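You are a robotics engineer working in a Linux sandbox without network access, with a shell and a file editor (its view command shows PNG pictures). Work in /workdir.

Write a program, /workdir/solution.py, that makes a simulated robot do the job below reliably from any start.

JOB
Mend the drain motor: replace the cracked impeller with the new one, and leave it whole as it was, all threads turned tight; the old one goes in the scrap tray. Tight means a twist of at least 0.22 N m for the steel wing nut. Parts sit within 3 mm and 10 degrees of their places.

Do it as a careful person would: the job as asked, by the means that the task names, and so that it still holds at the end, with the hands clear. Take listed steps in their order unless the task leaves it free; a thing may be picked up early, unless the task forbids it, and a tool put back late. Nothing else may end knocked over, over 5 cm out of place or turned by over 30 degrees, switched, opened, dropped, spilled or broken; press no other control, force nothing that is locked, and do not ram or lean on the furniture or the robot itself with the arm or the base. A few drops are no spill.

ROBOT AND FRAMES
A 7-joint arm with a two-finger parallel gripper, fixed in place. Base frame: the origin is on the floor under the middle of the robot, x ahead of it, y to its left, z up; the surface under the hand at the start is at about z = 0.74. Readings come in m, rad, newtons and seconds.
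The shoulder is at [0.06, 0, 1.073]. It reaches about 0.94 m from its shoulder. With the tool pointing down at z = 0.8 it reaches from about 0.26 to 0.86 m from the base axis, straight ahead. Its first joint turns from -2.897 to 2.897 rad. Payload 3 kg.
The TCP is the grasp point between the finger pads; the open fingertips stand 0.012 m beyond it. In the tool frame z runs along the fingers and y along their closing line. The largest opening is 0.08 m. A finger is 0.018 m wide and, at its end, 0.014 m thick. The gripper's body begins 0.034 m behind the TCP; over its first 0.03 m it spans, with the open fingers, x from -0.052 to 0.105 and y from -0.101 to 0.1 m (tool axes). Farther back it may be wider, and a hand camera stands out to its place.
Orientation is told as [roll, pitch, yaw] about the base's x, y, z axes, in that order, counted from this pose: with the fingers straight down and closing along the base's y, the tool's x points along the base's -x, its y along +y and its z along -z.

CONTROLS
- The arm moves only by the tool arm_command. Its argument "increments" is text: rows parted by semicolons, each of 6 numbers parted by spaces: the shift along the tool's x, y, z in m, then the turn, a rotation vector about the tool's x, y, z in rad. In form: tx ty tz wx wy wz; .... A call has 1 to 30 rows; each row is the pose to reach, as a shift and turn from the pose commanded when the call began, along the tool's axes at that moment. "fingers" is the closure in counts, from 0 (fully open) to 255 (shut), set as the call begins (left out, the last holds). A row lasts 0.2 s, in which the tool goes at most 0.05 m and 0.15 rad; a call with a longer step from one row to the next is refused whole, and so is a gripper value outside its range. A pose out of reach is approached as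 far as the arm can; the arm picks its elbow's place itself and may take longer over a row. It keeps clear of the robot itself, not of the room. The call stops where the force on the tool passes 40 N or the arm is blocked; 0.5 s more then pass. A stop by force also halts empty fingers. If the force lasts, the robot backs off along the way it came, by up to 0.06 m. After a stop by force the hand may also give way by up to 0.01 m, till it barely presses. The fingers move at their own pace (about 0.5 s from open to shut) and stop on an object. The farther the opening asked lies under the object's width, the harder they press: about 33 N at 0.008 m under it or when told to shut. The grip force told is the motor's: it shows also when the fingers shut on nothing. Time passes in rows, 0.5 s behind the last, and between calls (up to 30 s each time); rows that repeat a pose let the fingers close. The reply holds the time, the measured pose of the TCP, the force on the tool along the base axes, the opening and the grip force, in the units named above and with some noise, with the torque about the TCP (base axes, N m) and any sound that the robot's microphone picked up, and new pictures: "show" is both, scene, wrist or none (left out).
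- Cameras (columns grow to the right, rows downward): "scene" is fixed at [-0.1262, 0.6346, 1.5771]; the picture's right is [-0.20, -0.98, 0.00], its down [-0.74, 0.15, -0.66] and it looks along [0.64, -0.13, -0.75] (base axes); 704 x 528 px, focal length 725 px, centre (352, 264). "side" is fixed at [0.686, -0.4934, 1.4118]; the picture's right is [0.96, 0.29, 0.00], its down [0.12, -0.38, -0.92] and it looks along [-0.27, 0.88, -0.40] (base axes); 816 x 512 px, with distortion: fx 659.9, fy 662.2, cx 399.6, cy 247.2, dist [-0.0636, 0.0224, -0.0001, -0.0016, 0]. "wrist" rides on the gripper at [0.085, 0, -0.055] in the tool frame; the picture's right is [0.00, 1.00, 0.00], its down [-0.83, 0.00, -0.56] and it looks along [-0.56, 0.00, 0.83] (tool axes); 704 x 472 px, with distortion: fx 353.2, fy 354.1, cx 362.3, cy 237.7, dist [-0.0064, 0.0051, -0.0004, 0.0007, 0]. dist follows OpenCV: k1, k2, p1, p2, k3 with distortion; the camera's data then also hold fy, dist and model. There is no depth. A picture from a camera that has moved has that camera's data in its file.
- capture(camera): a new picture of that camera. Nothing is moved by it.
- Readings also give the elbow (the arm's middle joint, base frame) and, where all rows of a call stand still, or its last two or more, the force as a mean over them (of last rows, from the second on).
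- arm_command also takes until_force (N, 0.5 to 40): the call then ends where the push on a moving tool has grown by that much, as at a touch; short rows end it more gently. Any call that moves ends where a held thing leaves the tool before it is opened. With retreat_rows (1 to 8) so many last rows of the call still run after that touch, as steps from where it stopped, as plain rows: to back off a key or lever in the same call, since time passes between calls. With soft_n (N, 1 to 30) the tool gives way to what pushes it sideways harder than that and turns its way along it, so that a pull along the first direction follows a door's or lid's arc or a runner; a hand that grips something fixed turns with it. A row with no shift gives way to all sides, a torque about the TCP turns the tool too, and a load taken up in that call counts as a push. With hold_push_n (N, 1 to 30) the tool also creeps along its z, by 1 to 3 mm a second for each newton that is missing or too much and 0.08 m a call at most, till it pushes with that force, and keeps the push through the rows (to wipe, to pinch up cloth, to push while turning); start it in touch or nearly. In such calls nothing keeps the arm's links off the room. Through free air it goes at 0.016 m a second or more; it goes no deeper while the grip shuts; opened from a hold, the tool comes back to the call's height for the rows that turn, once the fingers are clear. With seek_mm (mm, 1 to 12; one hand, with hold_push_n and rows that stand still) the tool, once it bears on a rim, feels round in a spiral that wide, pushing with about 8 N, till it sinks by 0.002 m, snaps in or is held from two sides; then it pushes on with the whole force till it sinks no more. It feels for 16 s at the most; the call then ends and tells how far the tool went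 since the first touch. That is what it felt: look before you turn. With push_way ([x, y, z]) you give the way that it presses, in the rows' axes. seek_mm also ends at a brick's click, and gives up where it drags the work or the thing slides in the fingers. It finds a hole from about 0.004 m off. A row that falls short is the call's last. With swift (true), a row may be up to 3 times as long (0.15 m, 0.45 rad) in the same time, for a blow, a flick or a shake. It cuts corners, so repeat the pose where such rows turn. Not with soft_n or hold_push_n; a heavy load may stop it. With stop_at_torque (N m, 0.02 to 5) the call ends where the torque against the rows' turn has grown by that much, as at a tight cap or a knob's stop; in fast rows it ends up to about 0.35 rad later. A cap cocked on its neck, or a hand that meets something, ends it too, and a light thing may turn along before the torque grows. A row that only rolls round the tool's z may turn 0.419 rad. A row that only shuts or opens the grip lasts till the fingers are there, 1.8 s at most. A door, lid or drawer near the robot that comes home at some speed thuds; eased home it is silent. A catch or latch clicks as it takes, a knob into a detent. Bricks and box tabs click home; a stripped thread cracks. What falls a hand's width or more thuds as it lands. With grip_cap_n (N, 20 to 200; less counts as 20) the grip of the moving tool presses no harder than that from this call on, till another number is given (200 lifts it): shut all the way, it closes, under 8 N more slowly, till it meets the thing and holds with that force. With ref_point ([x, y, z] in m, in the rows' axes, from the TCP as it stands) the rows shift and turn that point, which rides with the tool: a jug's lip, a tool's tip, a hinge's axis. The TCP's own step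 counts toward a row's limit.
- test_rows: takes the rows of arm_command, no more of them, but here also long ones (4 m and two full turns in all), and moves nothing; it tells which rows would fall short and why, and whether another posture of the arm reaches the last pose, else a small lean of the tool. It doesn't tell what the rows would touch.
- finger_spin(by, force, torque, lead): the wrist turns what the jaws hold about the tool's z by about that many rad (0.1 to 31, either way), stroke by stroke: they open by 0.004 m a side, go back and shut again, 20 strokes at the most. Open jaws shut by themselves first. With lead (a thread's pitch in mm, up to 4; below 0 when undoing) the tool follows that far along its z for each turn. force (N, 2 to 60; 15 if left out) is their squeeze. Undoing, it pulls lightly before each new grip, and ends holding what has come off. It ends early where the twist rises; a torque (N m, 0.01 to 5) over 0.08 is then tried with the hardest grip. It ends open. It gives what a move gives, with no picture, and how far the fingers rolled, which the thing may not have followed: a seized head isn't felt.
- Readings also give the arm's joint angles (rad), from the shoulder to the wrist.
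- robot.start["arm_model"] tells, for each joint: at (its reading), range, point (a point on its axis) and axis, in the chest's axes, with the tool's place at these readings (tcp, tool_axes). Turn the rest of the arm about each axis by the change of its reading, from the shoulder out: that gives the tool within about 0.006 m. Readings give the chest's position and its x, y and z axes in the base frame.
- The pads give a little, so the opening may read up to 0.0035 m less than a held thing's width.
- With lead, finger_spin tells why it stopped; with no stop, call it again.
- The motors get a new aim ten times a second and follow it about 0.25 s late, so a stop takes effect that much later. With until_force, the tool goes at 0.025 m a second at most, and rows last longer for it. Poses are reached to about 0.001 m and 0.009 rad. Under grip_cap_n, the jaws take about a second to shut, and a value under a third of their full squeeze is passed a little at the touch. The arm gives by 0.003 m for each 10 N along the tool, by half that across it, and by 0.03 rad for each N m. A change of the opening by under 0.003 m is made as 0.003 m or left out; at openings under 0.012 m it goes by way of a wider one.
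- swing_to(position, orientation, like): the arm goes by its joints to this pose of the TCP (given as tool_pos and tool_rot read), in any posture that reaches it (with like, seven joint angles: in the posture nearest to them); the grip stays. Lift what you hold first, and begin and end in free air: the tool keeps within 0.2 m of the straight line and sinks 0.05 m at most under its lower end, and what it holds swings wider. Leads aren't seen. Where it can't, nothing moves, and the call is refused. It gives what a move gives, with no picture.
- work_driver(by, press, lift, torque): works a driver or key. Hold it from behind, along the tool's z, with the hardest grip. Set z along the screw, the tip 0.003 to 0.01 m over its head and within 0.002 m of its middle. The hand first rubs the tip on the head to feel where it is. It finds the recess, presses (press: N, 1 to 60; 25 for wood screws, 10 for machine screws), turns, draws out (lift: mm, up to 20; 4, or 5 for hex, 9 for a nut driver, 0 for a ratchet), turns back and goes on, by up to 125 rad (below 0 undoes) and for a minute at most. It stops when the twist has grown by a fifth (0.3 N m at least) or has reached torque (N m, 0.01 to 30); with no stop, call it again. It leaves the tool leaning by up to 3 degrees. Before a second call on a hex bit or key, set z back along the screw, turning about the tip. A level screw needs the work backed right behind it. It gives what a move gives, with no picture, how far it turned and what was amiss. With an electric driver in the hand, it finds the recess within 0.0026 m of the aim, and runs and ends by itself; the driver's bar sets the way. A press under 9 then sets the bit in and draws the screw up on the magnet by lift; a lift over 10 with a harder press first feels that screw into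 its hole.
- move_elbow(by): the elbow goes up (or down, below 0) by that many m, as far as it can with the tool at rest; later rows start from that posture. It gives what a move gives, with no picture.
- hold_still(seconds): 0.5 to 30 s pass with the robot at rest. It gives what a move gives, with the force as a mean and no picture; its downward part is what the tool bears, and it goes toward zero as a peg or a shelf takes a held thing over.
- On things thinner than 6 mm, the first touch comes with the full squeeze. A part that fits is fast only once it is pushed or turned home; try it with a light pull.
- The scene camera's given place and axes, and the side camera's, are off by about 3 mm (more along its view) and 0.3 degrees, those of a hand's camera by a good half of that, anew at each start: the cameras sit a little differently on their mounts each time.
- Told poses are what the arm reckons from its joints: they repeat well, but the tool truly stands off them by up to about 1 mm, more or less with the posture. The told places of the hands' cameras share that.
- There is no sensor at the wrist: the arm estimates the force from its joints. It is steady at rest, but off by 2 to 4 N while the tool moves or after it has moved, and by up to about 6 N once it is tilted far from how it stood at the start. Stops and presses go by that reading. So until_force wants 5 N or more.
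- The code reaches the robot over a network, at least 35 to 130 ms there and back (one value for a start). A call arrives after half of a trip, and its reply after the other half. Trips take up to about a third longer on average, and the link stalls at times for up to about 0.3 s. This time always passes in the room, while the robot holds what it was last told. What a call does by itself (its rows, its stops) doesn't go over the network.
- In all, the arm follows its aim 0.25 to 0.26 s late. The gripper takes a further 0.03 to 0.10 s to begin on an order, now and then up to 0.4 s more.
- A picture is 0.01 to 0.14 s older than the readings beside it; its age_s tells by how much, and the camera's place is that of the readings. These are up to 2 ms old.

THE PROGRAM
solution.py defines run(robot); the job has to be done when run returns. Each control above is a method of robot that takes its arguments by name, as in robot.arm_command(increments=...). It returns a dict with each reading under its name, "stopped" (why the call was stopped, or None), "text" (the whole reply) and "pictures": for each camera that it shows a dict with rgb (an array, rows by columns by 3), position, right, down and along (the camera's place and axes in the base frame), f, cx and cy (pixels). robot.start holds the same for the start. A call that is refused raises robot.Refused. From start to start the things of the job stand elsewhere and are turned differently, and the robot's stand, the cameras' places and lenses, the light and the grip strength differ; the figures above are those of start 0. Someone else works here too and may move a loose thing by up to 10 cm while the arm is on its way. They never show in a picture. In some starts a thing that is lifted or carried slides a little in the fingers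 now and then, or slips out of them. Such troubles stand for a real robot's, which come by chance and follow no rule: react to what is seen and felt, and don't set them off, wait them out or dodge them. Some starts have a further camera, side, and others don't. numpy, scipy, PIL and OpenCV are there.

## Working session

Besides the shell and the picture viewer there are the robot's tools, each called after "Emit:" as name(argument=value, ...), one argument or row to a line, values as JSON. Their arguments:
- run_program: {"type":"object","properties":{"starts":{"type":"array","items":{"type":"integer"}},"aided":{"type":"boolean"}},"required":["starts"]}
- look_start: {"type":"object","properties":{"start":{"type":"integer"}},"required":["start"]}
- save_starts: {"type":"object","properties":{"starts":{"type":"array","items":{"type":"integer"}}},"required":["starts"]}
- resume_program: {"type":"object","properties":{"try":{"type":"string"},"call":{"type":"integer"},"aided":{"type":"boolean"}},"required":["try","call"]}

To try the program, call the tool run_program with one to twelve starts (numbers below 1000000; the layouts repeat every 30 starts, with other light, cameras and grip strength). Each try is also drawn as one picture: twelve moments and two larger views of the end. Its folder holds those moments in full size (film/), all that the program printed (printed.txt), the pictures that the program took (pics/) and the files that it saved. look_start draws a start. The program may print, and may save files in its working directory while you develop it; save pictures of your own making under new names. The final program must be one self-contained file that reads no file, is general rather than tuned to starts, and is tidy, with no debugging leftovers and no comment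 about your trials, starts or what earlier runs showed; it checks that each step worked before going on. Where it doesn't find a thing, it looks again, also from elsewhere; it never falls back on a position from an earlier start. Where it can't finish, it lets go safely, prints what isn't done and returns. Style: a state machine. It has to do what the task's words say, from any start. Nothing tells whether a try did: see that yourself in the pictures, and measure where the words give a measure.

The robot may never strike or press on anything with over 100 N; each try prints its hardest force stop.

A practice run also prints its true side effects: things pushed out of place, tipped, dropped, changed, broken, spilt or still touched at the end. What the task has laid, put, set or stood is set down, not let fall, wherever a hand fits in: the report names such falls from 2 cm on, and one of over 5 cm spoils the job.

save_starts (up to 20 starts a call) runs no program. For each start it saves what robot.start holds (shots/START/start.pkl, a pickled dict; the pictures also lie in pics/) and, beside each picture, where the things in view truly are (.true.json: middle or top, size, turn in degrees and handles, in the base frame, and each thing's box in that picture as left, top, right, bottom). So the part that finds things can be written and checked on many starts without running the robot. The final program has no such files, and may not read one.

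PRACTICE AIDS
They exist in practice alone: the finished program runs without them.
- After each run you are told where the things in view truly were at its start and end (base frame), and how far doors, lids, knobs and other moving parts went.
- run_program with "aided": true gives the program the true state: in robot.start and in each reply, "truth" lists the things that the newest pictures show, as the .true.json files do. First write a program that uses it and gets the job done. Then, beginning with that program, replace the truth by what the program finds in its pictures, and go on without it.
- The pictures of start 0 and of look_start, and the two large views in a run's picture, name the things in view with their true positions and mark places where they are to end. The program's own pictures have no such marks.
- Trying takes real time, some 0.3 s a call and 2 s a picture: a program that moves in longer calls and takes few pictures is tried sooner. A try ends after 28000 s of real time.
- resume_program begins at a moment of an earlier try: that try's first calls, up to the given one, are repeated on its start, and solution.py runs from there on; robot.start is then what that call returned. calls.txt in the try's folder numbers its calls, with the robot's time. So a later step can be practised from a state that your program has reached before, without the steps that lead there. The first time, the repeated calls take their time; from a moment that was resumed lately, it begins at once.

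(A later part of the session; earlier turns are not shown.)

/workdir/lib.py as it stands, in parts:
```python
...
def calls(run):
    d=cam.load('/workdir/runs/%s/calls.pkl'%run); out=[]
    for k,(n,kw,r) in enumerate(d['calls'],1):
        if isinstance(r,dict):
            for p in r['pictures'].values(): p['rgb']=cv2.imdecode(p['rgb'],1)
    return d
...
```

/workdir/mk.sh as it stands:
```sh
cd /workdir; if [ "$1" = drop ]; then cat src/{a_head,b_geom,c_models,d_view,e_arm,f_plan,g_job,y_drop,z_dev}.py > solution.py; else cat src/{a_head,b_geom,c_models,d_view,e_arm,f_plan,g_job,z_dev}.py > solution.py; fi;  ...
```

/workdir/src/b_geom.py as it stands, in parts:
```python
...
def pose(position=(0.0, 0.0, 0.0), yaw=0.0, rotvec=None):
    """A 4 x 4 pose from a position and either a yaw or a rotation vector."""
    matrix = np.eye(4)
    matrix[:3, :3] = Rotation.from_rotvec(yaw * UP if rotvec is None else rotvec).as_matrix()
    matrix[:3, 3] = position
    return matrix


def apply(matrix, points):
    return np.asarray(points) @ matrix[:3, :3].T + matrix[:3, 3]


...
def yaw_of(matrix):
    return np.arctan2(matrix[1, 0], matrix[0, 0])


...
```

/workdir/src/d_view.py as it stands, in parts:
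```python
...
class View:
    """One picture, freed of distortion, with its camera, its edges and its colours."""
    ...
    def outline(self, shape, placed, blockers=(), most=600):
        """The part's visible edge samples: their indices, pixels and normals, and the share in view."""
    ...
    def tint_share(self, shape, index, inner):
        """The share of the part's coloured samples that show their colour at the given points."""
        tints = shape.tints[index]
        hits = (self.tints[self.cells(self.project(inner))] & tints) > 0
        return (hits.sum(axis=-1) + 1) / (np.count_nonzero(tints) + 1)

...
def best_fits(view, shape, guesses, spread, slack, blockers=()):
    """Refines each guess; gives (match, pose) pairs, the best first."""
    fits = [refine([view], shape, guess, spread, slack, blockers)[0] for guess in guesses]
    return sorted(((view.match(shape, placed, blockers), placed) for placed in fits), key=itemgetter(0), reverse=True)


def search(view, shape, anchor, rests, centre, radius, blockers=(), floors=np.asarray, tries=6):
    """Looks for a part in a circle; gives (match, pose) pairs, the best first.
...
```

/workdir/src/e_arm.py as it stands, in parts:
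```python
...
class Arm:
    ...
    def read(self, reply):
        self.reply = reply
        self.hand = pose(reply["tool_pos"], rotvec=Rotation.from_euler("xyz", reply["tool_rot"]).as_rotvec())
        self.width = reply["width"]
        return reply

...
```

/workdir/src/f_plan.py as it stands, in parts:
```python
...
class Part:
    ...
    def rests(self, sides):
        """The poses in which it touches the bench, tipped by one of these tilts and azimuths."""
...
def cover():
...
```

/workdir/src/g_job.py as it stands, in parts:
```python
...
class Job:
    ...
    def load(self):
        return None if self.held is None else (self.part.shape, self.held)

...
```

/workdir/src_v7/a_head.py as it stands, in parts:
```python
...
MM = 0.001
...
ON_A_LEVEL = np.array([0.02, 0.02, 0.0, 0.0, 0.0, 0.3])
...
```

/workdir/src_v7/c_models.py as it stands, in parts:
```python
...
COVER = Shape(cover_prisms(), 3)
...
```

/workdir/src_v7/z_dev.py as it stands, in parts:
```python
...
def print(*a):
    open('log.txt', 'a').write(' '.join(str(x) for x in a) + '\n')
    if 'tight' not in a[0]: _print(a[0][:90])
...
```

Emit:
run_program(
  starts=[61,62,63,64,65,66,67,68,69,70,71,72],
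  aided=false,
)

```text
start 61: the program ran to its end; ended at 960 s after 502 calls; force stops 0; side effects: none; picture: runs/037_start61/film.png
truly, at the start (base frame, m): new impeller middle [0.46, 0.402, 0.754], turned 177.0 degrees; impeller cover middle [0.25, 0.469, 0.859], turned -45.0 degrees; steel wing nut middle [0.221, 0.522, 0.872], turned -45.0 degrees; steel wing nut middle [0.303, 0.44, 0.872], turned -45.0 degrees; scrap tray top [0.378, 0.315, 0.744], turned -45.0 degrees; scrap tray middle [0.378, 0.315, 0.754], turned -45.0 degrees; feed board middle [0.523, 0.163, 0.746], turned 45.0 degrees
truly, at the end (base frame, m): new impeller middle [0.262, 0.48, 0.84], turned -135.0 degrees; impeller cover middle [0.25, 0.47, 0.859], turned -45.0 degrees; steel wing nut middle [0.221, 0.522, 0.872], turned -65.0 degrees; steel wing nut middle [0.303, 0.44, 0.872], turned 133.0 degrees; cracked impeller middle [0.378, 0.316, 0.758], turned -75.0 degrees; scrap tray top [0.378, 0.315, 0.744], turned -45.0 degrees; scrap tray middle [0.378, 0.315, 0.754], turned -45.0 degrees; feed board middle [0.523, 0.163, 0.746], turned 45.0 degrees; feed board middle [0.576, 0.11, 0.746], turned 45.0 degrees; pressure bar middle [0.622, 0.064, 0.747], turned 45.0 degrees
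Trouble: the hand did not arrive (stopped in row 7: the held thing left the tool; the commanded pose is now the measured one).
The left wing nut is tight, with 0.72 N m.
The right wing nut is tight, with 0.73 N m.
The drain motor is mended.

start 62: the program ran to its end; ended at 898 s after 472 calls; force stops 0; side effects: none; picture: runs/037_start62/film.png
truly, at the start (base frame, m): new impeller middle [0.379, 0.508, 0.754], turned 31.0 degrees; impeller cover middle [0.179, 0.611, 0.859], turned -45.0 degrees; steel wing nut middle [0.15, 0.663, 0.872], turned -45.0 degrees; steel wing nut middle [0.232, 0.581, 0.872], turned -45.0 degrees; scrap tray top [0.28, 0.454, 0.744], turned -35.0 degrees
truly, at the end (base frame, m): new impeller middle [0.191, 0.622, 0.84], turned 45.0 degrees; impeller cover middle [0.18, 0.611, 0.859], turned -45.0 degrees; steel wing nut middle [0.15, 0.663, 0.872], turned 130.0 degrees; steel wing nut middle [0.232, 0.581, 0.872], turned 147.0 degrees; cracked impeller middle [0.281, 0.453, 0.758], turned -60.0 degrees; scrap tray top [0.28, 0.454, 0.744], turned -35.0 degrees; scrap tray middle [0.28, 0.454, 0.754], turned -35.0 degrees; feed board middle [0.453, 0.304, 0.746], turned 45.0 degrees; feed board middle [0.506, 0.251, 0.746], turned 45.0 degrees; drain motor leaflet middle [0.395, 0.757, 0.873], turned -54.0 degrees
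The left wing nut is tight, with 0.58 N m.
The right wing nut is tight, with 0.83 N m.
The drain motor is mended.

start 63: the program ran to its end; ended at 885 s after 466 calls; force stops 0; side effects: none; picture: runs/037_start63/film.png
truly, at the start (base frame, m): new impeller middle [0.488, 0.435, 0.754], turned -62.0 degrees; impeller cover middle [0.286, 0.646, 0.859], turned -45.0 degrees; steel wing nut middle [0.256, 0.699, 0.872], turned -45.0 degrees; steel wing nut middle [0.338, 0.617, 0.872], turned -45.0 degrees; scrap tray top [0.424, 0.542, 0.744], turned -149.0 degrees; scrap tray middle [0.424, 0.542, 0.754], turned -149.0 degrees; feed board middle [0.559, 0.339, 0.746], turned 45.0 degrees
truly, at the end (base frame, m): new impeller middle [0.297, 0.658, 0.84], turned -45.0 degrees; impeller cover middle [0.286, 0.646, 0.859], turned -44.0 degrees; steel wing nut middle [0.256, 0.699, 0.872], turned 119.0 degrees; steel wing nut middle [0.338, 0.617, 0.872], turned 131.0 degrees; cracked impeller middle [0.425, 0.542, 0.758], turned -75.0 degrees; scrap tray top [0.424, 0.542, 0.744], turned -149.0 degrees; scrap tray middle [0.424, 0.542, 0.754], turned -149.0 degrees; feed board middle [0.559, 0.339, 0.746], turned 45.0 degrees; feed board middle [0.612, 0.286, 0.746], turned 45.0 degrees; drain motor leaflet middle [0.432, 0.859, 0.873], turned -35.0 degrees
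The left wing nut is tight, with 0.70 N m.
The right wing nut is tight, with 0.76 N m.
The drain motor is mended.

start 64: the program ran to its end; ended at 909 s after 469 calls; force stops 1, the hardest at 40 N; side effects: none; picture: runs/037_start64/film.png
truly, at the start (base frame, m): new impeller middle [0.459, 0.506, 0.754], turned -36.0 degrees; impeller cover middle [0.25, 0.611, 0.859], turned -45.0 degrees; steel wing nut middle [0.221, 0.663, 0.872], turned -45.0 degrees; steel wing nut middle [0.303, 0.581, 0.872], turned -45.0 degrees; scrap tray top [0.378, 0.456, 0.744], turned -45.0 degrees
truly, at the end (base frame, m): new impeller middle [0.262, 0.622, 0.84], turned -45.0 degrees; impeller cover middle [0.251, 0.611, 0.859], turned -45.0 degrees; steel wing nut middle [0.221, 0.663, 0.872], turned 133.0 degrees; steel wing nut middle [0.303, 0.581, 0.872], turned 142.0 degrees; cracked impeller middle [0.38, 0.456, 0.758], turned -60.0 degrees; scrap tray top [0.378, 0.456, 0.744], turned -45.0 degrees; scrap tray middle [0.378, 0.456, 0.754], turned -45.0 degrees; feed board middle [0.523, 0.304, 0.746], turned 45.0 degrees; feed board middle [0.576, 0.251, 0.746], turned 45.0 degrees; pressure bar middle [0.622, 0.205, 0.747], turned 45.0 degrees
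The left wing nut is tight, with 0.58 N m.
The right wing nut is tight, with 0.82 N m.
The drain motor is mended.

start 65: the program ran to its end; ended at 1232 s after 663 calls; force stops 0; side effects: none; picture: runs/037_start65/film.png
truly, at the start (base frame, m): new impeller middle [0.61, 0.359, 0.754], turned 74.0 degrees; impeller cover middle [0.286, 0.505, 0.859], turned -45.0 degrees; steel wing nut middle [0.256, 0.557, 0.872], turned -45.0 degrees; steel wing nut middle [0.338, 0.475, 0.872], turned -45.0 degrees; scrap tray top [0.46, 0.317, 0.744], turned 147.0 degrees
truly, at the end (base frame, m): new impeller middle [0.297, 0.516, 0.84], turned 135.0 degrees; impeller cover middle [0.285, 0.505, 0.859], turned -45.0 degrees; steel wing nut middle [0.256, 0.557, 0.872], turned -54.0 degrees; steel wing nut middle [0.338, 0.475, 0.872], turned 142.0 degrees; cracked impeller middle [0.462, 0.318, 0.758], turned -75.0 degrees; scrap tray top [0.46, 0.317, 0.744], turned 147.0 degrees; scrap tray middle [0.46, 0.317, 0.754], turned 147.0 degrees; feed board middle [0.559, 0.198, 0.746], turned 45.0 degrees; feed board middle [0.612, 0.145, 0.746], turned 45.0 degrees; pressure bar middle [0.658, 0.099, 0.747], turned 45.0 degrees
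Trouble: the hand did not arrive (stopped in row 16: the held thing left the tool; the commanded pose is now the measured one).
Trouble: the hand did not arrive (stopped in row 20: the held thing left the tool; the commanded pose is now the measured one).
Trouble: the left wing nut is not in the fingers.
Trouble: the hand did not arrive (stopped in row 10: the held thing left the tool; the commanded pose is now the measured one).
The left wing nut is tight, with 0.56 N m.
The right wing nut is tight, with 0.61 N m.
The drain motor is mended.

start 66: the program ran to its end; ended at 910 s after 480 calls; force stops 0; side effects: none; picture: runs/037_start66/film.png
truly, at the start (base frame, m): new impeller middle [0.574, 0.484, 0.754], turned 93.0 degrees; impeller cover middle [0.286, 0.646, 0.859], turned -45.0 degrees; steel wing nut middle [0.256, 0.699, 0.872], turned -45.0 degrees; steel wing nut middle [0.338, 0.617, 0.872], turned -45.0 degrees; scrap tray top [0.386, 0.526, 0.744], turned -31.0 degrees
truly, at the end (base frame, m): new impeller middle [0.297, 0.658, 0.84], turned 135.0 degrees; impeller cover middle [0.285, 0.647, 0.859], turned -45.0 degrees; steel wing nut middle [0.256, 0.699, 0.872], turned 122.0 degrees; steel wing nut middle [0.338, 0.617, 0.872], turned 133.0 degrees; cracked impeller middle [0.386, 0.526, 0.758], turned -30.0 degrees; scrap tray top [0.386, 0.526, 0.744], turned -31.0 degrees; scrap tray middle [0.386, 0.526, 0.754], turned -31.0 degrees; feed board middle [0.559, 0.339, 0.746], turned 45.0 degrees; drain motor leaflet middle [0.421, 0.819, 0.873], turned -48.0 degrees; feed board middle [0.612, 0.286, 0.746], turned 45.0 degrees
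The left wing nut is tight, with 0.62 N m.
The right wing nut is tight, with 0.83 N m.
The drain motor is mended.

start 67: the program ran to its end; ended at 859 s after 485 calls; force stops 0; side effects: none; picture: runs/037_start67/film.png
truly, at the start (base frame, m): new impeller middle [0.422, 0.53, 0.754], turned -177.0 degrees; impeller cover middle [0.286, 0.646, 0.859], turned -45.0 degrees; steel wing nut middle [0.256, 0.699, 0.872], turned -45.0 degrees; steel wing nut middle [0.338, 0.617, 0.872], turned -45.0 degrees; scrap tray top [0.491, 0.455, 0.744], turned -131.0 degrees
truly, at the end (base frame, m): new impeller middle [0.297, 0.658, 0.84], turned -135.0 degrees; impeller cover middle [0.285, 0.647, 0.859], turned -45.0 degrees; steel wing nut middle [0.256, 0.699, 0.872], turned 117.0 degrees; steel wing nut middle [0.338, 0.617, 0.872], turned 132.0 degrees; cracked impeller middle [0.493, 0.455, 0.758], turned -75.0 degrees; scrap tray top [0.491, 0.455, 0.744], turned -131.0 degrees; scrap tray middle [0.491, 0.455, 0.754], turned -131.0 degrees; feed board middle [0.559, 0.339, 0.746], turned 45.0 degrees; feed board middle [0.612, 0.286, 0.746], turned 45.0 degrees; pressure bar middle [0.658, 0.24, 0.747], turned 45.0 degrees; wringer leaflet middle [0.851, 0.476, 0.873], turned -45.0 degrees; drain motor leaflet middle [0.519, 0.781, 0.873], turned -45.0 degrees
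The left wing nut is tight, with 0.73 N m.
The right wing nut is tight, with 0.83 N m.
The drain motor is mended.

start 68: the program ran to its end; ended at 918 s after 505 calls; force stops 1, the hardest at 40 N; side effects: none; picture: runs/037_start68/film.png
truly, at the start (base frame, m): new impeller middle [0.241, 0.635, 0.754], turned 90.0 degrees; impeller cover middle [0.25, 0.469, 0.859], turned -45.0 degrees; steel wing nut middle [0.221, 0.522, 0.872], turned -45.0 degrees; steel wing nut middle [0.303, 0.44, 0.872], turned -45.0 degrees; scrap tray top [0.43, 0.413, 0.744], turned 179.0 degrees; feed board middle [0.523, 0.163, 0.746], turned 45.0 degrees; feed board middle [0.576, 0.11, 0.746], turned 45.0 degrees; pressure bar middle [0.622, 0.064, 0.747], turned 45.0 degrees; scrap tray middle [0.43, 0.413, 0.754], turned 179.0 degrees
truly, at the end (base frame, m): new impeller middle [0.262, 0.481, 0.84], turned 45.0 degrees; impeller cover middle [0.249, 0.469, 0.859], turned -45.0 degrees; steel wing nut middle [0.221, 0.522, 0.872], turned 122.0 degrees; steel wing nut middle [0.303, 0.44, 0.872], turned 143.0 degrees; cracked impeller middle [0.427, 0.412, 0.758], turned -60.0 degrees; scrap tray top [0.43, 0.413, 0.744], turned 179.0 degrees; scrap tray middle [0.43, 0.413, 0.754], turned 179.0 degrees; drain motor leaflet middle [0.464, 0.652, 0.873], turned -45.0 degrees; feed board middle [0.523, 0.163, 0.746], turned 45.0 degrees; feed board middle [0.576, 0.11, 0.746], turned 45.0 degrees
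Trouble: the cover is not in the fingers.
The left wing nut is tight, with 0.65 N m.
The right wing nut is tight, with 0.66 N m.
The drain motor is mended.

start 69: the program ran to its end; ended at 886 s after 470 calls; force stops 0; side effects: none; picture: runs/037_start69/film.png
truly, at the start (base frame, m): new impeller middle [0.68, 0.44, 0.754], turned -150.0 degrees; impeller cover middle [0.356, 0.575, 0.859], turned -45.0 degrees; steel wing nut middle [0.327, 0.628, 0.872], turned -45.0 degrees; steel wing nut middle [0.409, 0.546, 0.872], turned -45.0 degrees; scrap tray top [0.54, 0.534, 0.744], turned -54.0 degrees; scrap tray middle [0.54, 0.534, 0.754], turned -54.0 degrees
truly, at the end (base frame, m): new impeller middle [0.368, 0.587, 0.84], turned -135.0 degrees; impeller cover middle [0.356, 0.575, 0.859], turned -45.0 degrees; steel wing nut middle [0.327, 0.628, 0.872], turned 119.0 degrees; steel wing nut middle [0.409, 0.546, 0.872], turned 139.0 degrees; cracked impeller middle [0.54, 0.534, 0.758], turned -60.0 degrees; scrap tray top [0.54, 0.534, 0.744], turned -54.0 degrees; scrap tray middle [0.54, 0.534, 0.754], turned -54.0 degrees; drain motor leaflet middle [0.586, 0.74, 0.873], turned -42.0 degrees; feed board middle [0.629, 0.269, 0.746], turned 45.0 degrees; feed board middle [0.682, 0.216, 0.746], turned 45.0 degrees
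The left wing nut is tight, with 0.59 N m.
The right wing nut is tight, with 0.65 N m.
The drain motor is mended.

start 70: the program ran to its end; ended at 850 s after 437 calls; force stops 0; side effects: none; picture: runs/037_start70/film.png
truly, at the start (base frame, m): new impeller middle [0.405, 0.356, 0.754], turned -20.0 degrees; impeller cover middle [0.179, 0.54, 0.859], turned -45.0 degrees; steel wing nut middle [0.15, 0.593, 0.872], turned -45.0 degrees; steel wing nut middle [0.232, 0.511, 0.872], turned -45.0 degrees; scrap tray top [0.274, 0.438, 0.744], turned -134.0 degrees; feed board middle [0.453, 0.233, 0.746], turned 45.0 degrees; feed board middle [0.506, 0.18, 0.746], turned 45.0 degrees; pressure bar middle [0.552, 0.134, 0.747], turned 45.0 degrees; top bridge middle [0.611, 0.075, 0.75], turned 45.0 degrees
truly, at the end (base frame, m): new impeller middle [0.191, 0.552, 0.84], turned 45.0 degrees; impeller cover middle [0.18, 0.54, 0.859], turned -45.0 degrees; steel wing nut middle [0.15, 0.593, 0.872], turned 137.0 degrees; steel wing nut middle [0.232, 0.511, 0.872], turned -24.0 degrees; cracked impeller middle [0.274, 0.441, 0.758], turned -15.0 degrees; scrap tray top [0.274, 0.438, 0.744], turned -134.0 degrees; scrap tray middle [0.274, 0.438, 0.754], turned -134.0 degrees; drain motor leaflet middle [0.338, 0.694, 0.873], turned -49.0 degrees; feed board middle [0.453, 0.233, 0.746], turned 45.0 degrees; feed board middle [0.506, 0.18, 0.746], turned 45.0 degrees
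The left wing nut is tight, with 0.67 N m.
The right wing nut is tight, with 0.57 N m.
The drain motor is mended.

start 71: the program ran to its end; ended at 900 s after 484 calls; force stops 0; side effects: none; picture: runs/037_start71/film.png
truly, at the start (base frame, m): new impeller middle [0.501, 0.524, 0.754], turned -5.0 degrees; impeller cover middle [0.215, 0.646, 0.859], turned -45.0 degrees; steel wing nut middle [0.185, 0.699, 0.872], turned -45.0 degrees; steel wing nut middle [0.267, 0.617, 0.872], turned -45.0 degrees; scrap tray top [0.331, 0.508, 0.744], turned -62.0 degrees; scrap tray middle [0.331, 0.508, 0.754], turned -62.0 degrees
truly, at the end (base frame, m): new impeller middle [0.226, 0.658, 0.84], turned 45.0 degrees; impeller cover middle [0.215, 0.646, 0.859], turned -46.0 degrees; steel wing nut middle [0.185, 0.699, 0.872], turned 128.0 degrees; steel wing nut middle [0.267, 0.617, 0.872], turned 130.0 degrees; cracked impeller middle [0.331, 0.509, 0.758], turned -60.0 degrees; scrap tray top [0.331, 0.508, 0.744], turned -62.0 degrees; scrap tray middle [0.331, 0.508, 0.754], turned -62.0 degrees; feed board middle [0.488, 0.339, 0.746], turned 45.0 degrees; feed board middle [0.541, 0.286, 0.746], turned 45.0 degrees; drain motor leaflet middle [0.394, 0.804, 0.873], turned -44.0 degrees
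The left wing nut is tight, with 0.75 N m.
The right wing nut is tight, with 0.87 N m.
The drain motor is mended.

start 72: the program ran to its end; ended at 847 s after 441 calls; force stops 0; side effects: none; picture: runs/037_start72/film.png
truly, at the start (base frame, m): new impeller middle [0.478, 0.555, 0.754], turned -69.0 degrees; impeller cover middle [0.25, 0.611, 0.859], turned -45.0 degrees; steel wing nut middle [0.221, 0.663, 0.872], turned -45.0 degrees; steel wing nut middle [0.303, 0.581, 0.872], turned -45.0 degrees; scrap tray top [0.359, 0.466, 0.744], turned -99.0 degrees
truly, at the end (base frame, m): new impeller middle [0.262, 0.622, 0.84], turned -45.0 degrees; impeller cover middle [0.251, 0.61, 0.859], turned -45.0 degrees; steel wing nut middle [0.221, 0.663, 0.872], turned 141.0 degrees; steel wing nut middle [0.303, 0.581, 0.872], turned -27.0 degrees; cracked impeller middle [0.358, 0.467, 0.758], turned -60.0 degrees; scrap tray top [0.359, 0.466, 0.744], turned -99.0 degrees; scrap tray middle [0.359, 0.466, 0.754], turned -99.0 degrees; feed board middle [0.523, 0.304, 0.746], turned 45.0 degrees; feed board middle [0.576, 0.251, 0.746], turned 45.0 degrees
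The left wing nut is tight, with 0.46 N m.
The right wing nut is tight, with 0.58 N m.
The drain motor is mended.
```

```bash
cd /workdir && cp solution.py sol_final_v1.py && ls runs/037_start64 && grep -n -i "stop" runs/037_start64/calls.txt | grep -v stop_at | head; head -5 runs/037_start64/calls.txt | cut -c1-250; grep -n -i "stop" runs/037_start68/calls.txt | grep -v stop_at | head
```

```text
calls.txt
film
film.png
pics
printed.txt
solution.py
1 1.0 s arm_command
2 6.5 s swing_to
3 7.5 s arm_command
4 8.3 s arm_command
5 11.6 s arm_command
```

View /workdir/runs/037_start68/film.png

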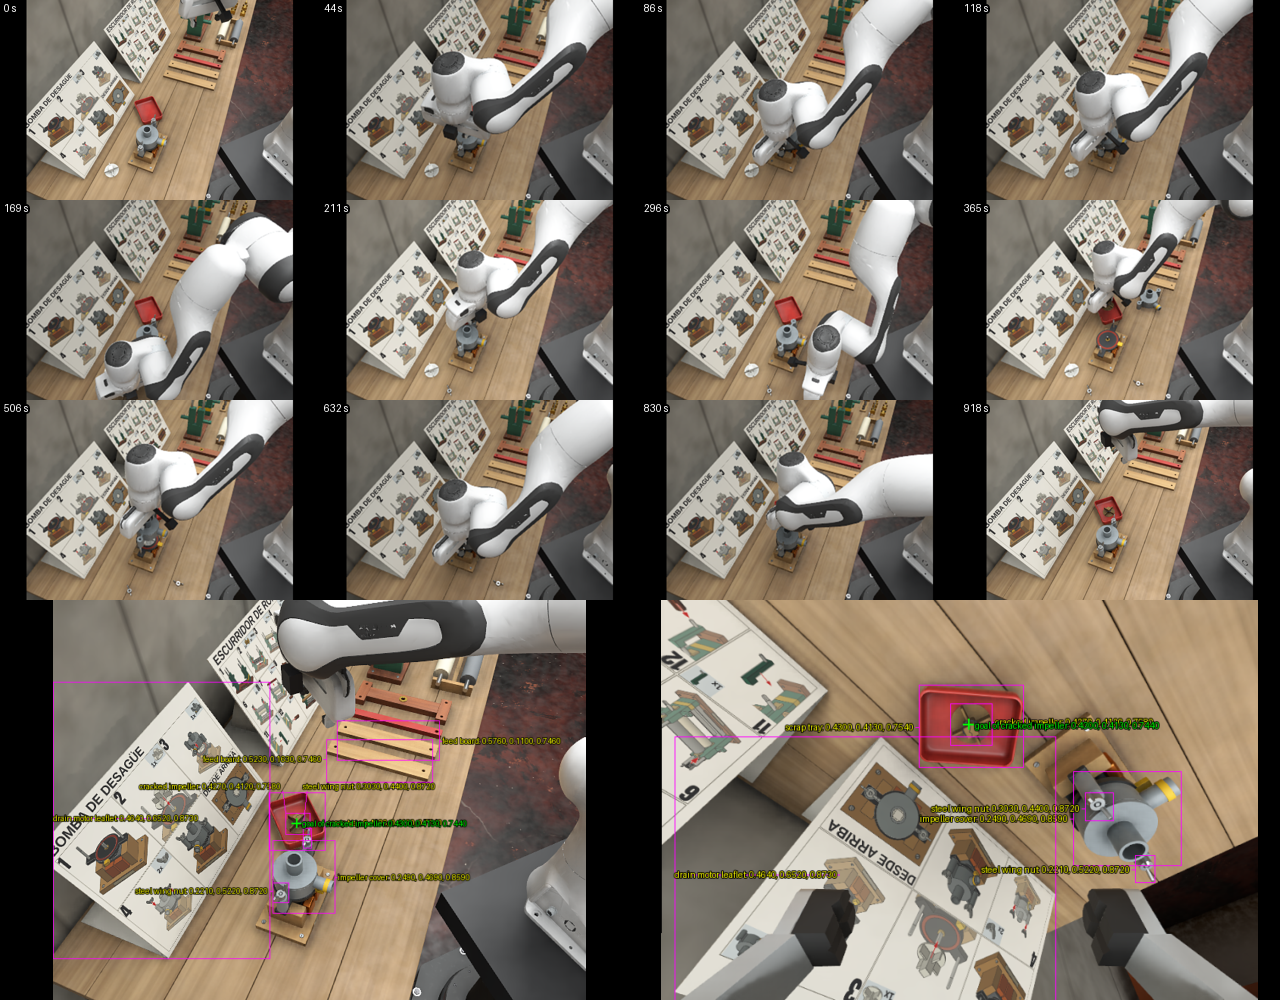

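```bash
cd /workdir && bash mk.sh && tail -3 solution.py | cut -c1-80
```

```text
    except _Abort: _print('aborted')
    finally:
        pickle.dump(dict(start=robot.start, calls=rec.calls), open('calls.pkl', 
```

Emit:
run_program(
  starts=[64,68],
  aided=false,
)

```text
start 64: the program ran to its end; ended at 1086 s after 535 calls; force stops 0; side effects: none; picture: runs/038_start64/film.png
truly, at the start (base frame, m): new impeller middle [0.459, 0.506, 0.754], turned -36.0 degrees; impeller cover middle [0.25, 0.611, 0.859], turned -45.0 degrees; steel wing nut middle [0.221, 0.663, 0.872], turned -45.0 degrees; steel wing nut middle [0.303, 0.581, 0.872], turned -45.0 degrees; scrap tray top [0.378, 0.456, 0.744], turned -45.0 degrees
truly, at the end (base frame, m): new impeller middle [0.262, 0.623, 0.84], turned -45.0 degrees; impeller cover middle [0.25, 0.611, 0.859], turned -45.0 degrees; steel wing nut middle [0.221, 0.663, 0.872], turned 121.0 degrees; steel wing nut middle [0.303, 0.581, 0.872], turned 145.0 degrees; cracked impeller middle [0.379, 0.456, 0.758], turned -60.0 degrees; scrap tray top [0.378, 0.456, 0.744], turned -45.0 degrees; scrap tray middle [0.378, 0.456, 0.754], turned -45.0 degrees; feed board middle [0.523, 0.304, 0.746], turned 45.0 degrees; feed board middle [0.576, 0.251, 0.746], turned 45.0 degrees; pressure bar middle [0.622, 0.205, 0.747], turned 45.0 degrees
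Trouble: the hand did not arrive (stopped in row 13: the held thing left the tool; the com
The drain motor is mended.
real 1931 cpu 193

start 68: the program ran to its end; ended at 1015 s after 539 calls; force stops 0; side effects: none; picture: runs/038_start68/film.png
truly, at the start (base frame, m): new impeller middle [0.241, 0.635, 0.754], turned 90.0 degrees; impeller cover middle [0.25, 0.469, 0.859], turned -45.0 degrees; steel wing nut middle [0.221, 0.522, 0.872], turned -45.0 degrees; steel wing nut middle [0.303, 0.44, 0.872], turned -45.0 degrees; scrap tray top [0.43, 0.413, 0.744], turned 179.0 degrees; feed board middle [0.523, 0.163, 0.746], turned 45.0 degrees; feed board middle [0.576, 0.11, 0.746], turned 45.0 degrees; pressure bar middle [0.622, 0.064, 0.747], turned 45.0 degrees; scrap tray middle [0.43, 0.413, 0.754], turned 179.0 degrees
truly, at the end (base frame, m): new impeller middle [0.262, 0.481, 0.84], turned 45.0 degrees; impeller cover middle [0.251, 0.47, 0.859], turned -45.0 degrees; steel wing nut middle [0.221, 0.522, 0.872], turned 126.0 degrees; steel wing nut middle [0.303, 0.44, 0.872], turned 144.0 degrees; cracked impeller middle [0.431, 0.414, 0.758], turned -58.0 degrees; scrap tray top [0.43, 0.413, 0.744], turned 179.0 degrees; scrap tray middle [0.43, 0.413, 0.754], turned 179.0 degrees; drain motor leaflet middle [0.464, 0.652, 0.873], turned -45.0 degrees; feed board middle [0.523, 0.163, 0.746], turned 45.0 degrees; feed board middle [0.576, 0.11, 0.746], turned 45.0 degrees; wringer leaflet middle [0.816, 0.3, 0.873], turned -45.0 degrees
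Trouble: the hand did not arrive (stopped in row 1: the held thing left the tool; the comm
Trouble: the hand did not arrive (stopped in row 7: the held thing left the tool; the comm
The drain motor is mended.
real 1758 cpu 85
```

```bash
cd /workdir && cp sol_final_v1.py solution.py && python3 - <<'EOF'
import os,re
for run in ('037_start64','037_start68'):
    L=[l.split() for l in open(f'runs/{run}/calls.txt')]
    pics={int(f[:3]) for f in os.listdir(f'runs/{run}/pics') if f.endswith('.png')}
    t=0; out=[]
    for l in L:
        n=int(l[0]); T=float(l[1]); 
        out.append(f"{'['+str(n)+']' if n%20==0 else ''}{ {'arm_command':'','hold_still':'h','swing_to':'S','move_elbow':'E','test_rows':'T'}.get(l[3],l[3])}{T-t:.1f}"); t=T
    print(run, sorted(pics)); print(' '.join(out)); print()
EOF
ls runs/037_start64/pics | head -8; cat runs/037_start64/pics/*wrist.json | head -c 700
```

```text
037_start64 [0, 5, 8, 10, 13, 17, 20, 104, 108, 114, 116, 119, 195, 199, 204, 206, 209, 215, 217, 223, 225, 227, 234, 236, 237, 239, 240, 246, 248, 250, 253, 255, 263, 265, 270, 273, 275, 279, 281, 284, 287, 289, 291, 299, 302, 307, 310, 312, 319, 322, 411, 413, 415, 422, 426, 518, 521]
1.0 S5.5 1.0 0.8 3.3 0.8 4.1 0.8 4.1 0.8 E18.9 3.7 0.8 1.9 0.8 1.7 2.5 1.0 1.0 [20]1.5 1.0 3.5 1.0 1.0 2.3 1.0 3.4 1.0 1.1 2.2 1.0 3.4 1.1 1.0 2.2 1.0 3.5 1.0 1.0 [40]2.2 1.1 3.8 1.0 1.0 2.3 1.0 3.4 1.1 1.0 2.2 1.0 3.5 1.0 1.0 2.2 1.0 3.3 1.0 1.0 [60]3.0 1.0 3.6 1.0 1.0 3.0 1.0 3.5 1.0 1.0 2.2 1.1 3.4 1.0 1.0 2.2 1.1 3.4 1.0 1.1 [80]2.2 1.0 1.2 0.9 E1.8 4.0 0.8 1.1 2.9 1.0 1.4 0.9 4.1 0.8 1.9 0.8 1.6 2.5 1.0 1.0 [100]1.2 1.1 3.4 1.0 1.0 2.2 1.1 3.4 1.0 1.1 2.2 1.0 3.4 1.1 1.0 2.2 1.0 3.6 1.0 1.0 [120]2.2 1.1 3.3 1.0 1.0 2.3 1.0 3.4 1.0 1.1 2.3 1.0 3.4 1.1 1.0 2.2 1.0 3.5 1.0 1.0 [140]2.2 1.1 3.2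 1.0 1.0 2.3 1.0 3.4 1.0 1.1 2.3 1.0 3.4 1.1 1.0 2.2 1.0 3.6 1.0 1.4 [160]2.2 1.1 1.2 0.8 E2.1 3.9 0.8 1.1 2.8 1.0 1.4 0.9 6.9 0.8 1.9 0.9 2.0 2.4 1.1 1.0 [180]3.6 0.8 5.1 0.9 1.1 3.0 1.0 1.4 0.8 3.4 0.8 1.8 0.8 1.5 2.4 1.1 1.0 2.0 0.8 4.8 [200]0.8 0.9 1.8 0.9 0.9 1.4 3.4 1.0 1.4 0.8 3.2 0.8 1.7 0.8 2.2 1.8 0.8 1.7 0.8 1.5 [220]2.4 1.0 1.0 1.3 2.0 0.8 6.6 0.8 1.2 2.1 1.0 1.4 0.8 3.2 0.9 1.9 0.8 1.9 6.0 E1.7 [240]0.8 6.7 0.8 2.0 0.8 1.9 6.0 0.8 6.6 0.8 1.9 0.8 1.9 2.4 1.0 1.5 1.2 2.1 0.8 E1.3 [260]4.5 0.8 1.2 3.8 1.1 1.4 0.8 3.6 0.9 1.6 0.8 1.5 2.5 1.0 1.2 1.2 2.1 0.8 6.7 1.6 [280]0.9 1.1 1.5 0.8 5.7 0.8 1.0 0.8 3.5 1.0 1.0 6.0 3.5 1.0 1.0 5.6 3.1 1.0 1.0 9.2 [300]3.5 1.0 1.0 5.6 3.0 1.1 1.0 5.6 3.0 1.1 1.0 5.6 3.0 1.0 1.1 7.6 3.0 1.0 1.0 5.7 [320]3.4 1.0 1.1 5.6 3.0 1.0 1.0 5.7 2.8 1.0 1.0 6.9 3.1 1.0 1.0 3.5 0.8 h1.1 h1.1 h1.2 [340]h1.1 0.8 h1.1 h1.2 h1.1 h1.1 0.8 h1.1 h1.2 h1.1 h1.1 0.8 h1.2 h1.1 h1.1 h1.1 1.4 h1.2 h1.1 h1.1 [360]h1.1 1.1 1.4 0.8 4.4 0.8 1.6 0.9 1.5 2.4 1.1 1.0 1.2 2.0 0.8 E1.3 6.6 1.1 0.8 1.1 [380]1.5 0.8 5.7 0.8 1.0 0.8 3.5 1.0 1.0 6.0 3.5 1.0 1.0 5.6 3.3 1.0 1.0 6.1 3.0 1.0 [400]1.0 5.7 3.2 1.0 1.0 7.7 3.0 1.0 1.0 6.8 3.1 1.0 1.0 5.6 3.1 1.0 1.0 5.6 3.0 1.1 [420]1.0 5.6 3.2 1.1 1.0 5.6 3.0 1.0 1.1 5.6 3.0 1.0 1.1 2.7 0.9 h1.1 h1.1 h1.1 h1.2 0.8 [440]h1.1 h1.1 h1.1 h1.2 0.8 h1.1 h1.1 h1.2 h1.1 0.8 h1.1 h1.1 h1.2 h1.1 0.8 h1.1 h1.1 h1.2 h1.1 1.0 [460]h1.1 h1.2 h1.1 h1.1 1.0 1.4 0.9 E1.6 2.6 0.8

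037_start68 [0, 5, 8, 10, 13, 16, 18, 100, 104, 110, 112, 114, 191, 195, 200, 205, 207, 213, 217, 222, 224, 227, 233, 236, 237, 239, 241, 246, 248, 250, 258, 261, 266, 269, 271, 278, 281, 287, 289, 291, 298, 303, 305, 307, 309, 311, 314, 316, 318, 320, 327, 330, 335, 337, 339, 346, 352, 445, 447, 449, 456, 459, 552, 555]
0.8 S6.4 1.0 0.7 3.6 0.7 4.0 0.8 4.0 0.7 21.3 0.8 1.7 0.7 1.5 2.4 0.9 1.0 1.3 [20]1.0 3.4 0.9 0.9 2.2 0.9 3.2 1.0 0.9 2.1 1.0 3.4 0.9 1.0 2.2 0.9 3.4 1.0 1.3 2.2 [40]0.9 3.4 0.9 1.0 2.1 1.0 3.3 1.0 0.9 2.3 0.9 3.4 0.9 1.0 2.1 1.0 3.5 1.0 0.9 2.2 [60]0.9 3.4 0.9 1.0 2.1 1.0 3.3 1.0 1.2 2.1 0.9 3.2 1.0 0.9 2.1 1.0 3.4 0.9 1.0 2.1 [80]1.0 1.1 0.8 E2.6 3.4 0.7 1.0 2.9 0.7 1.4 0.7 3.6 0.7 1.8 0.7 1.6 2.4 0.9 1.0 1.1 [100]1.0 3.3 1.0 0.9 2.2 0.9 3.4 0.9 1.0 2.1 1.0 3.3 1.0 0.9 2.2 0.9 3.4 1.0 0.9 2.1 [120]1.0 3.4 0.9 0.9 2.2 0.9 3.4 1.0 0.9 2.1 1.0 3.4 0.9 1.0 2.1 1.0 3.3 1.0 0.9 2.2 [140]0.9 3.4 0.9 1.0 2.1 1.0 3.3 1.0 0.9 2.2 0.9 3.2 0.9 1.0 2.1 1.0 3.3 1.0 0.9 2.2 [160]0.9 1.2 0.7 E2.1 5.2 0.8 1.0 2.7 1.0 1.3 0.8 E1.5 6.6 0.7 0.8 2.0 0.7 1.9 2.4 0.9 [180]1.0 3.5 0.8 E1.9 5.2 0.7 1.1 2.8 0.9 1.4 0.7 3.6 0.8 1.6 0.8 1.5 2.3 1.0 0.9 2.0 [200]0.7 E1.0 4.3 0.8 0.8 1.7 0.8 0.8 1.3 3.2 1.0 1.3 0.8 3.7 0.8 1.5 0.8 1.4 2.3 1.0 [220]0.9 1.2 1.9 0.8 E1.4 4.8 0.8 1.0 2.9 0.9 1.4 0.7 2.4 0.8 1.6 0.7 1.5 2.3 1.0 0.9 [240]1.2 1.9 0.8 E1.2 5.0 0.8 1.0 2.1 0.9 1.3 0.8 3.6 0.7 1.9 0.7 1.7 2.4 0.9 1.0 1.1 [260]1.5 0.7 1.0 3.1 4.0 0.7 3.0 0.8 4.6 0.7 4.0 0.7 3.1 0.8 3.7 0.8 3.8 0.7 2.9 0.8 [280]1.8 0.8 1.7 2.3 0.9 1.5 1.2 1.9 0.7 5.4 0.7 1.1 3.7 1.0 1.3 0.8 3.6 0.7 1.6 0.8 [300]1.3 2.4 0.9 1.0 1.1 2.0 0.7 E1.1 6.8 1.7 E1.4 0.8 1.0 1.4 0.7 5.6 0.7 1.0 0.7 3.4 [320]0.9 1.0 5.5 3.0 0.9 1.0 5.9 3.0 0.9 1.0 5.5 3.1 1.0 0.9 5.6 2.9 1.0 0.9 9.5 2.8 [340]1.0 0.9 5.6 3.0 0.9 1.0 7.1 3.4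 1.0 0.9 5.5 3.0 0.9 1.0 5.5 3.0 0.9 1.0 5.9 3.1 [360]1.0 0.9 5.6 2.9 1.0 0.9 3.8 0.8 h1.0 h1.0 h1.1 h1.0 0.8 h1.0 h1.0 h1.1 h1.0 0.8 h1.0 h1.0 [380]h1.1 h1.0 0.9 h1.0 h1.1 h1.0 h1.1 0.7 h1.0 h1.1 h1.0 h1.1 0.9 h1.0 h1.1 h1.0 h1.1 0.7 1.4 0.7 [400]3.6 0.7 1.6 0.7 1.4 2.4 0.9 1.0 1.1 2.0 0.7 6.7 1.3 0.7 1.1 1.4 0.7 5.6 0.7 1.0 [420]0.7 3.0 0.9 1.0 5.5 3.4 0.9 1.0 5.9 3.0 0.9 1.0 6.7 3.0 0.9 1.0 5.5 3.4 0.9 1.0 [440]7.1 3.0 0.9 1.0 6.3 3.4 0.9 0.9 5.6 2.9 1.0 0.9 5.6 2.9 1.0 0.9 5.7 3.1 1.0 0.9 [460]5.6 2.9 1.0 0.9 5.6 2.9 1.0 0.9 2.4 0.8 h1.0 h1.0 h1.1 h1.0 0.8 h1.0 h1.0 h1.1 h1.0 1.0 [480]h1.0 h1.0 h1.1 h1.0 1.0 0.7 h1.0 h1.1 h1.0 h1.0 0.8 h1.0 h1.1 h1.0 h1.1 0.9 h1.0 h1.1 h1.0 h1.0 [500]1.0 1.3 0.8 E1.7 2.3 0.8

000_scene.json
000_scene.png
000_side.json
000_side.png
000_wrist.json
000_wrist.png
005_wrist.json
005_wrist.png
{"position": [-0.0392, 0.4442, 1.1443], "right": [-0.0012, 1.0, 0.0012], "down": [0.8266, 0.0003, 0.5629], "along": [0.5629, 0.0016, -0.8266], "f": 353.2, "cx": 362.3, "cy": 237.7, "fy": 354.1, "dist": [-0.0064, 0.0051, -0.0004, 0.0007, 0], "model": "radial", "age_s": 0.052}{"position": [0.0829, 0.4415, 1.2047], "right": [-0.698, 0.716, -0.0015], "down": [0.5912, 0.5774, 0.5631], "along": [0.4041, 0.3922, -0.8264], "f": 353.2, "cx": 362.3, "cy": 237.7, "fy": 354.1, "dist": [-0.0064, 0.0051, -0.0004, 0.0007, 0], "model": "radial", "age_s": 0.052}{"position": [0.1762, 0.6195, 1.0946], "right": [-0.0428, 0.999, -0.0001], "down": [0.826, 0.0353, 0.5624], "along": [0.5619, 0.024, -0.8269], "f": 3
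```

```bash
cd /workdir && grep -h "stop:" runs/0{2,3}*/log.txt | sed -E 's/#[0-9]+ //; s/[0-9.]+/N/g' | sort | uniq -c | sort -rn | cut -c1-170 | head; grep -l "passed\|40 N" runs/0{2,3}*/log.txt | head -30
```

```text
    210       stop: stopped in row N: the force on the tool changed by as much as was asked; the commanded pose now lies on the r
    109       stop: stopped in row N: the force on the tool changed by as much as was asked; the commanded pose now lies on the ro
     75       stop: stopped in row N: the torque grew by the amount asked; the commanded pose is now the measured one
     35       stop: stopped in row N: the arm was blocked (arm near the robot's body); the commanded pose is now the measured one
     19       stop: stopped in row N: the held thing left the tool; the commanded pose is now the measured one
      9       stop: stopped in row N: it sank and bears again, or is held from two sides; the commanded pose is now the measured o
      1       stop: stopped in row N: the force on the tool passed its limit at N N (the readings are from after the stop); the c
runs/034_start373/log.txt
```

```bash
cd /workdir && cat mont.py | head -30; python3 - <<'EOF'
import json,glob,numpy as np
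for f in sorted(glob.glob('runs/037_start64/pics/*_wrist.json'))[24:50]:
    d=json.load(open(f)); print(f[-14:-11], d['position'], round(np.degrees(np.arctan2(d['right'][1],d['right'][0]))-90), round(d['along'][2],2))
EOF
```

```text
import cv2,sys,numpy as np
def mont(files,out,cols,w=None,labels=None):
    ims=[]
    for i,f in enumerate(files):
        im=cv2.imread(f) if isinstance(f,str) else f.copy()
        if w: im=cv2.resize(im,(w,int(im.shape[0]*w/im.shape[1])),interpolation=cv2.INTER_AREA if w<im.shape[1] else cv2.INTER_CUBIC)
        if labels: cv2.putText(im,str(labels[i]),(3,16),0,0.55,(0,255,255),2)
        ims.append(im)
    H=max(i.shape[0] for i in ims);W=max(i.shape[1] for i in ims)
    rows=(len(ims)+cols-1)//cols
    o=np.zeros((H*rows,W*cols,3),np.uint8)
    for k,im in enumerate(ims):
        o[k//cols*H:k//cols*H+im.shape[0],k%cols*W:k%cols*W+im.shape[1]]=im
    cv2.imwrite(out,o)
if __name__=='__main__':
    import os
    mont(sys.argv[4:],sys.argv[1],int(sys.argv[2]),int(sys.argv[3]) or None,[os.path.basename(f)[:-4] for f in sys.argv[4:]])
237 [0.3064, 0.4143, 0.9186] 30 -0.83
239 [0.3071, 0.4127, 0.8726] 30 -0.83
240 [0.3071, 0.4127, 0.8726] 30 -0.83
246 [0.306, 0.4132, 0.9173] 30 -0.83
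248 [0.408, 0.4366, 0.9136] 54 -0.83
250 [0.4088, 0.4371, 0.8587] 54 -0.83
253 [0.4512, 0.3764, 0.913] 51 -0.82
255 [0.4508, 0.3769, 0.8586] 51 -0.83
263 [0.4502, 0.376, 0.8579] 51 -0.82
265 [0.2021, 0.5606, 0.9415] 45 -0.82
270 [0.2014, 0.5613, 0.999] 45 -0.83
273 [0.0254, 0.6079, 0.943] 60 -0.83
275 [0.025, 0.6082, 0.8877] 60 -0.83
279 [0.1099, 0.7546, 0.9424] -120 -0.83
281 [0.0246, 0.6086, 0.9427] 60 -0.82
284 [0.0242, 0.6085, 0.8876] 60 -0.83
287 [0.11, 0.7554, 0.9434] -120 -0.83
289 [0.0248, 0.6083, 0.9433] 60 -0.83
291 [0.0255, 0.608, 0.8873] 60 -0.83
299 [0.0252, 0.6081, 0.8876] 60 -0.83
302 [0.2023, 0.5616, 1.0008] 45 -0.83
307 [0.2019, 0.5614, 1.0269] 45 -0.82
310 [0.0616, 0.4797, 0.9007] 15 -0.83
312 [0.0605, 0.479, 0.8456] 15 -0.83
319 [0.0598, 0.4783, 0.8449] 16 -0.82
322 [0.2938, 0.7071, 0.9574] -149 -0.83
```

```bash
cd /workdir && P=runs/037_start64/pics; python3 mont.py o.png 3 520 $P/{227,273,275,279,281,284,289,291,299}_wrist.png
```

```text
(no output)
```

View /workdir/o.png

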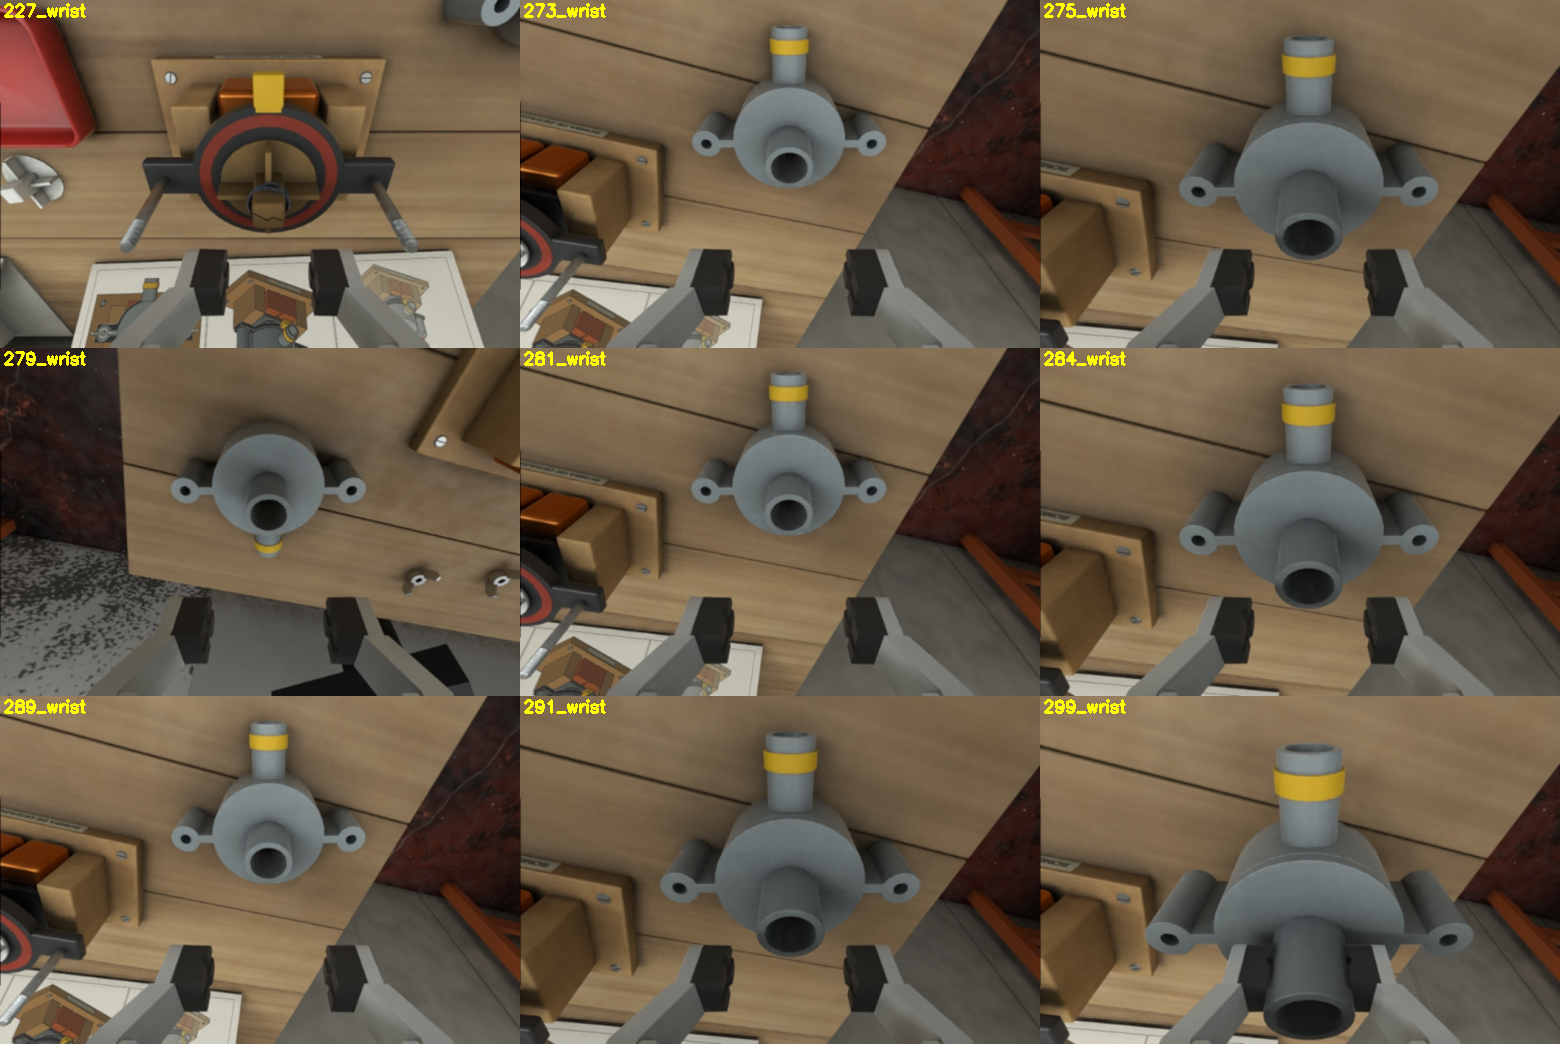

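```bash
cd /workdir && cat > t47.py <<'EOF'
import json, cv2, numpy as np, sys
exec(open('sol_final_v1.py').read())
def view(f, width=0.044):
    d=json.load(open(f+'.json')); d['rgb']=cv2.imread(f+'.png')[:,:,::-1]
    return View(d)
P='runs/037_start64/pics/'
v=view(P+'273_wrist')
c=cover()
found=search(v, COVER, c.anchor, c.rests([(0,0)]), np.array([0.07,0.68,0]), 0.1)
print([(round(m,2), p[:2,3].round(3), np.degrees(yaw_of(p)).round()) for m,p in found[:3]])
true=found[0][1]
for n in (273,275,279,281,284,287,289,291):
    v=view(P+f'{n}_wrist'); r=[]
    for turn in (0,np.pi):
        m,p=best_fits(v,COVER,[true@pose(yaw=turn)],ON_A_LEVEL,3*MM)[0]
        index,_,_,share=v.outline(COVER,p)
        r.append((round(m,2), round(float(v.tint_share(COVER,index,apply(p,COVER.inner[index]))),2), len(index)))
    print(n,r)
EOF
python3 t47.py; grep -h "sight cover" runs/03[138]*/log.txt | awk '{print $3,$4,$5,$NF}' | awk '{a=$NF; if (a>20||a<-20) print}' | head -20; grep -h "sight cover" runs/03[138]*/log.txt | wc -l
```

```text
[(np.float64(0.73), array([0.067, 0.682]), np.float64(60.0)), (np.float64(0.62), array([0.067, 0.682]), np.float64(-120.0)), (np.float64(0.4), array([0.067, 0.682]), np.float64(-28.0))]
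273 [(np.float64(0.73), 1.0, 462), (np.float64(0.62), 0.89, 447)]
275 [(np.float64(0.63), 0.99, 446), (np.float64(0.61), 1.0, 384)]
279 [(np.float64(0.67), 0.86, 449), (np.float64(0.56), 0.81, 460)]
281 [(np.float64(0.69), 1.0, 460), (np.float64(0.58), 0.89, 449)]
284 [(np.float64(0.59), 0.99, 444), (np.float64(0.58), 1.0, 383)]
287 [(np.float64(0.69), 0.87, 449), (np.float64(0.59), 0.83, 460)]
289 [(np.float64(0.7), 0.99, 460), (np.float64(0.58), 0.89, 449)]
291 [(np.float64(0.61), 0.99, 441), (np.float64(0.58), 1.0, 384)]
[0.78, 0.79] [ -180.0
[0.7, 0.8] [-0. -179.9
[0.77, 0.78] [-0. 179.9
[0.7, 0.78] [-0. -179.9
[0.76, 0.77] [ 180.0
[0.71, 0.8] [-0. -179.9
[0.12, 0.18, 0.84] 177.9
[0.8, 0.81] [-0.2 180.0
147
```

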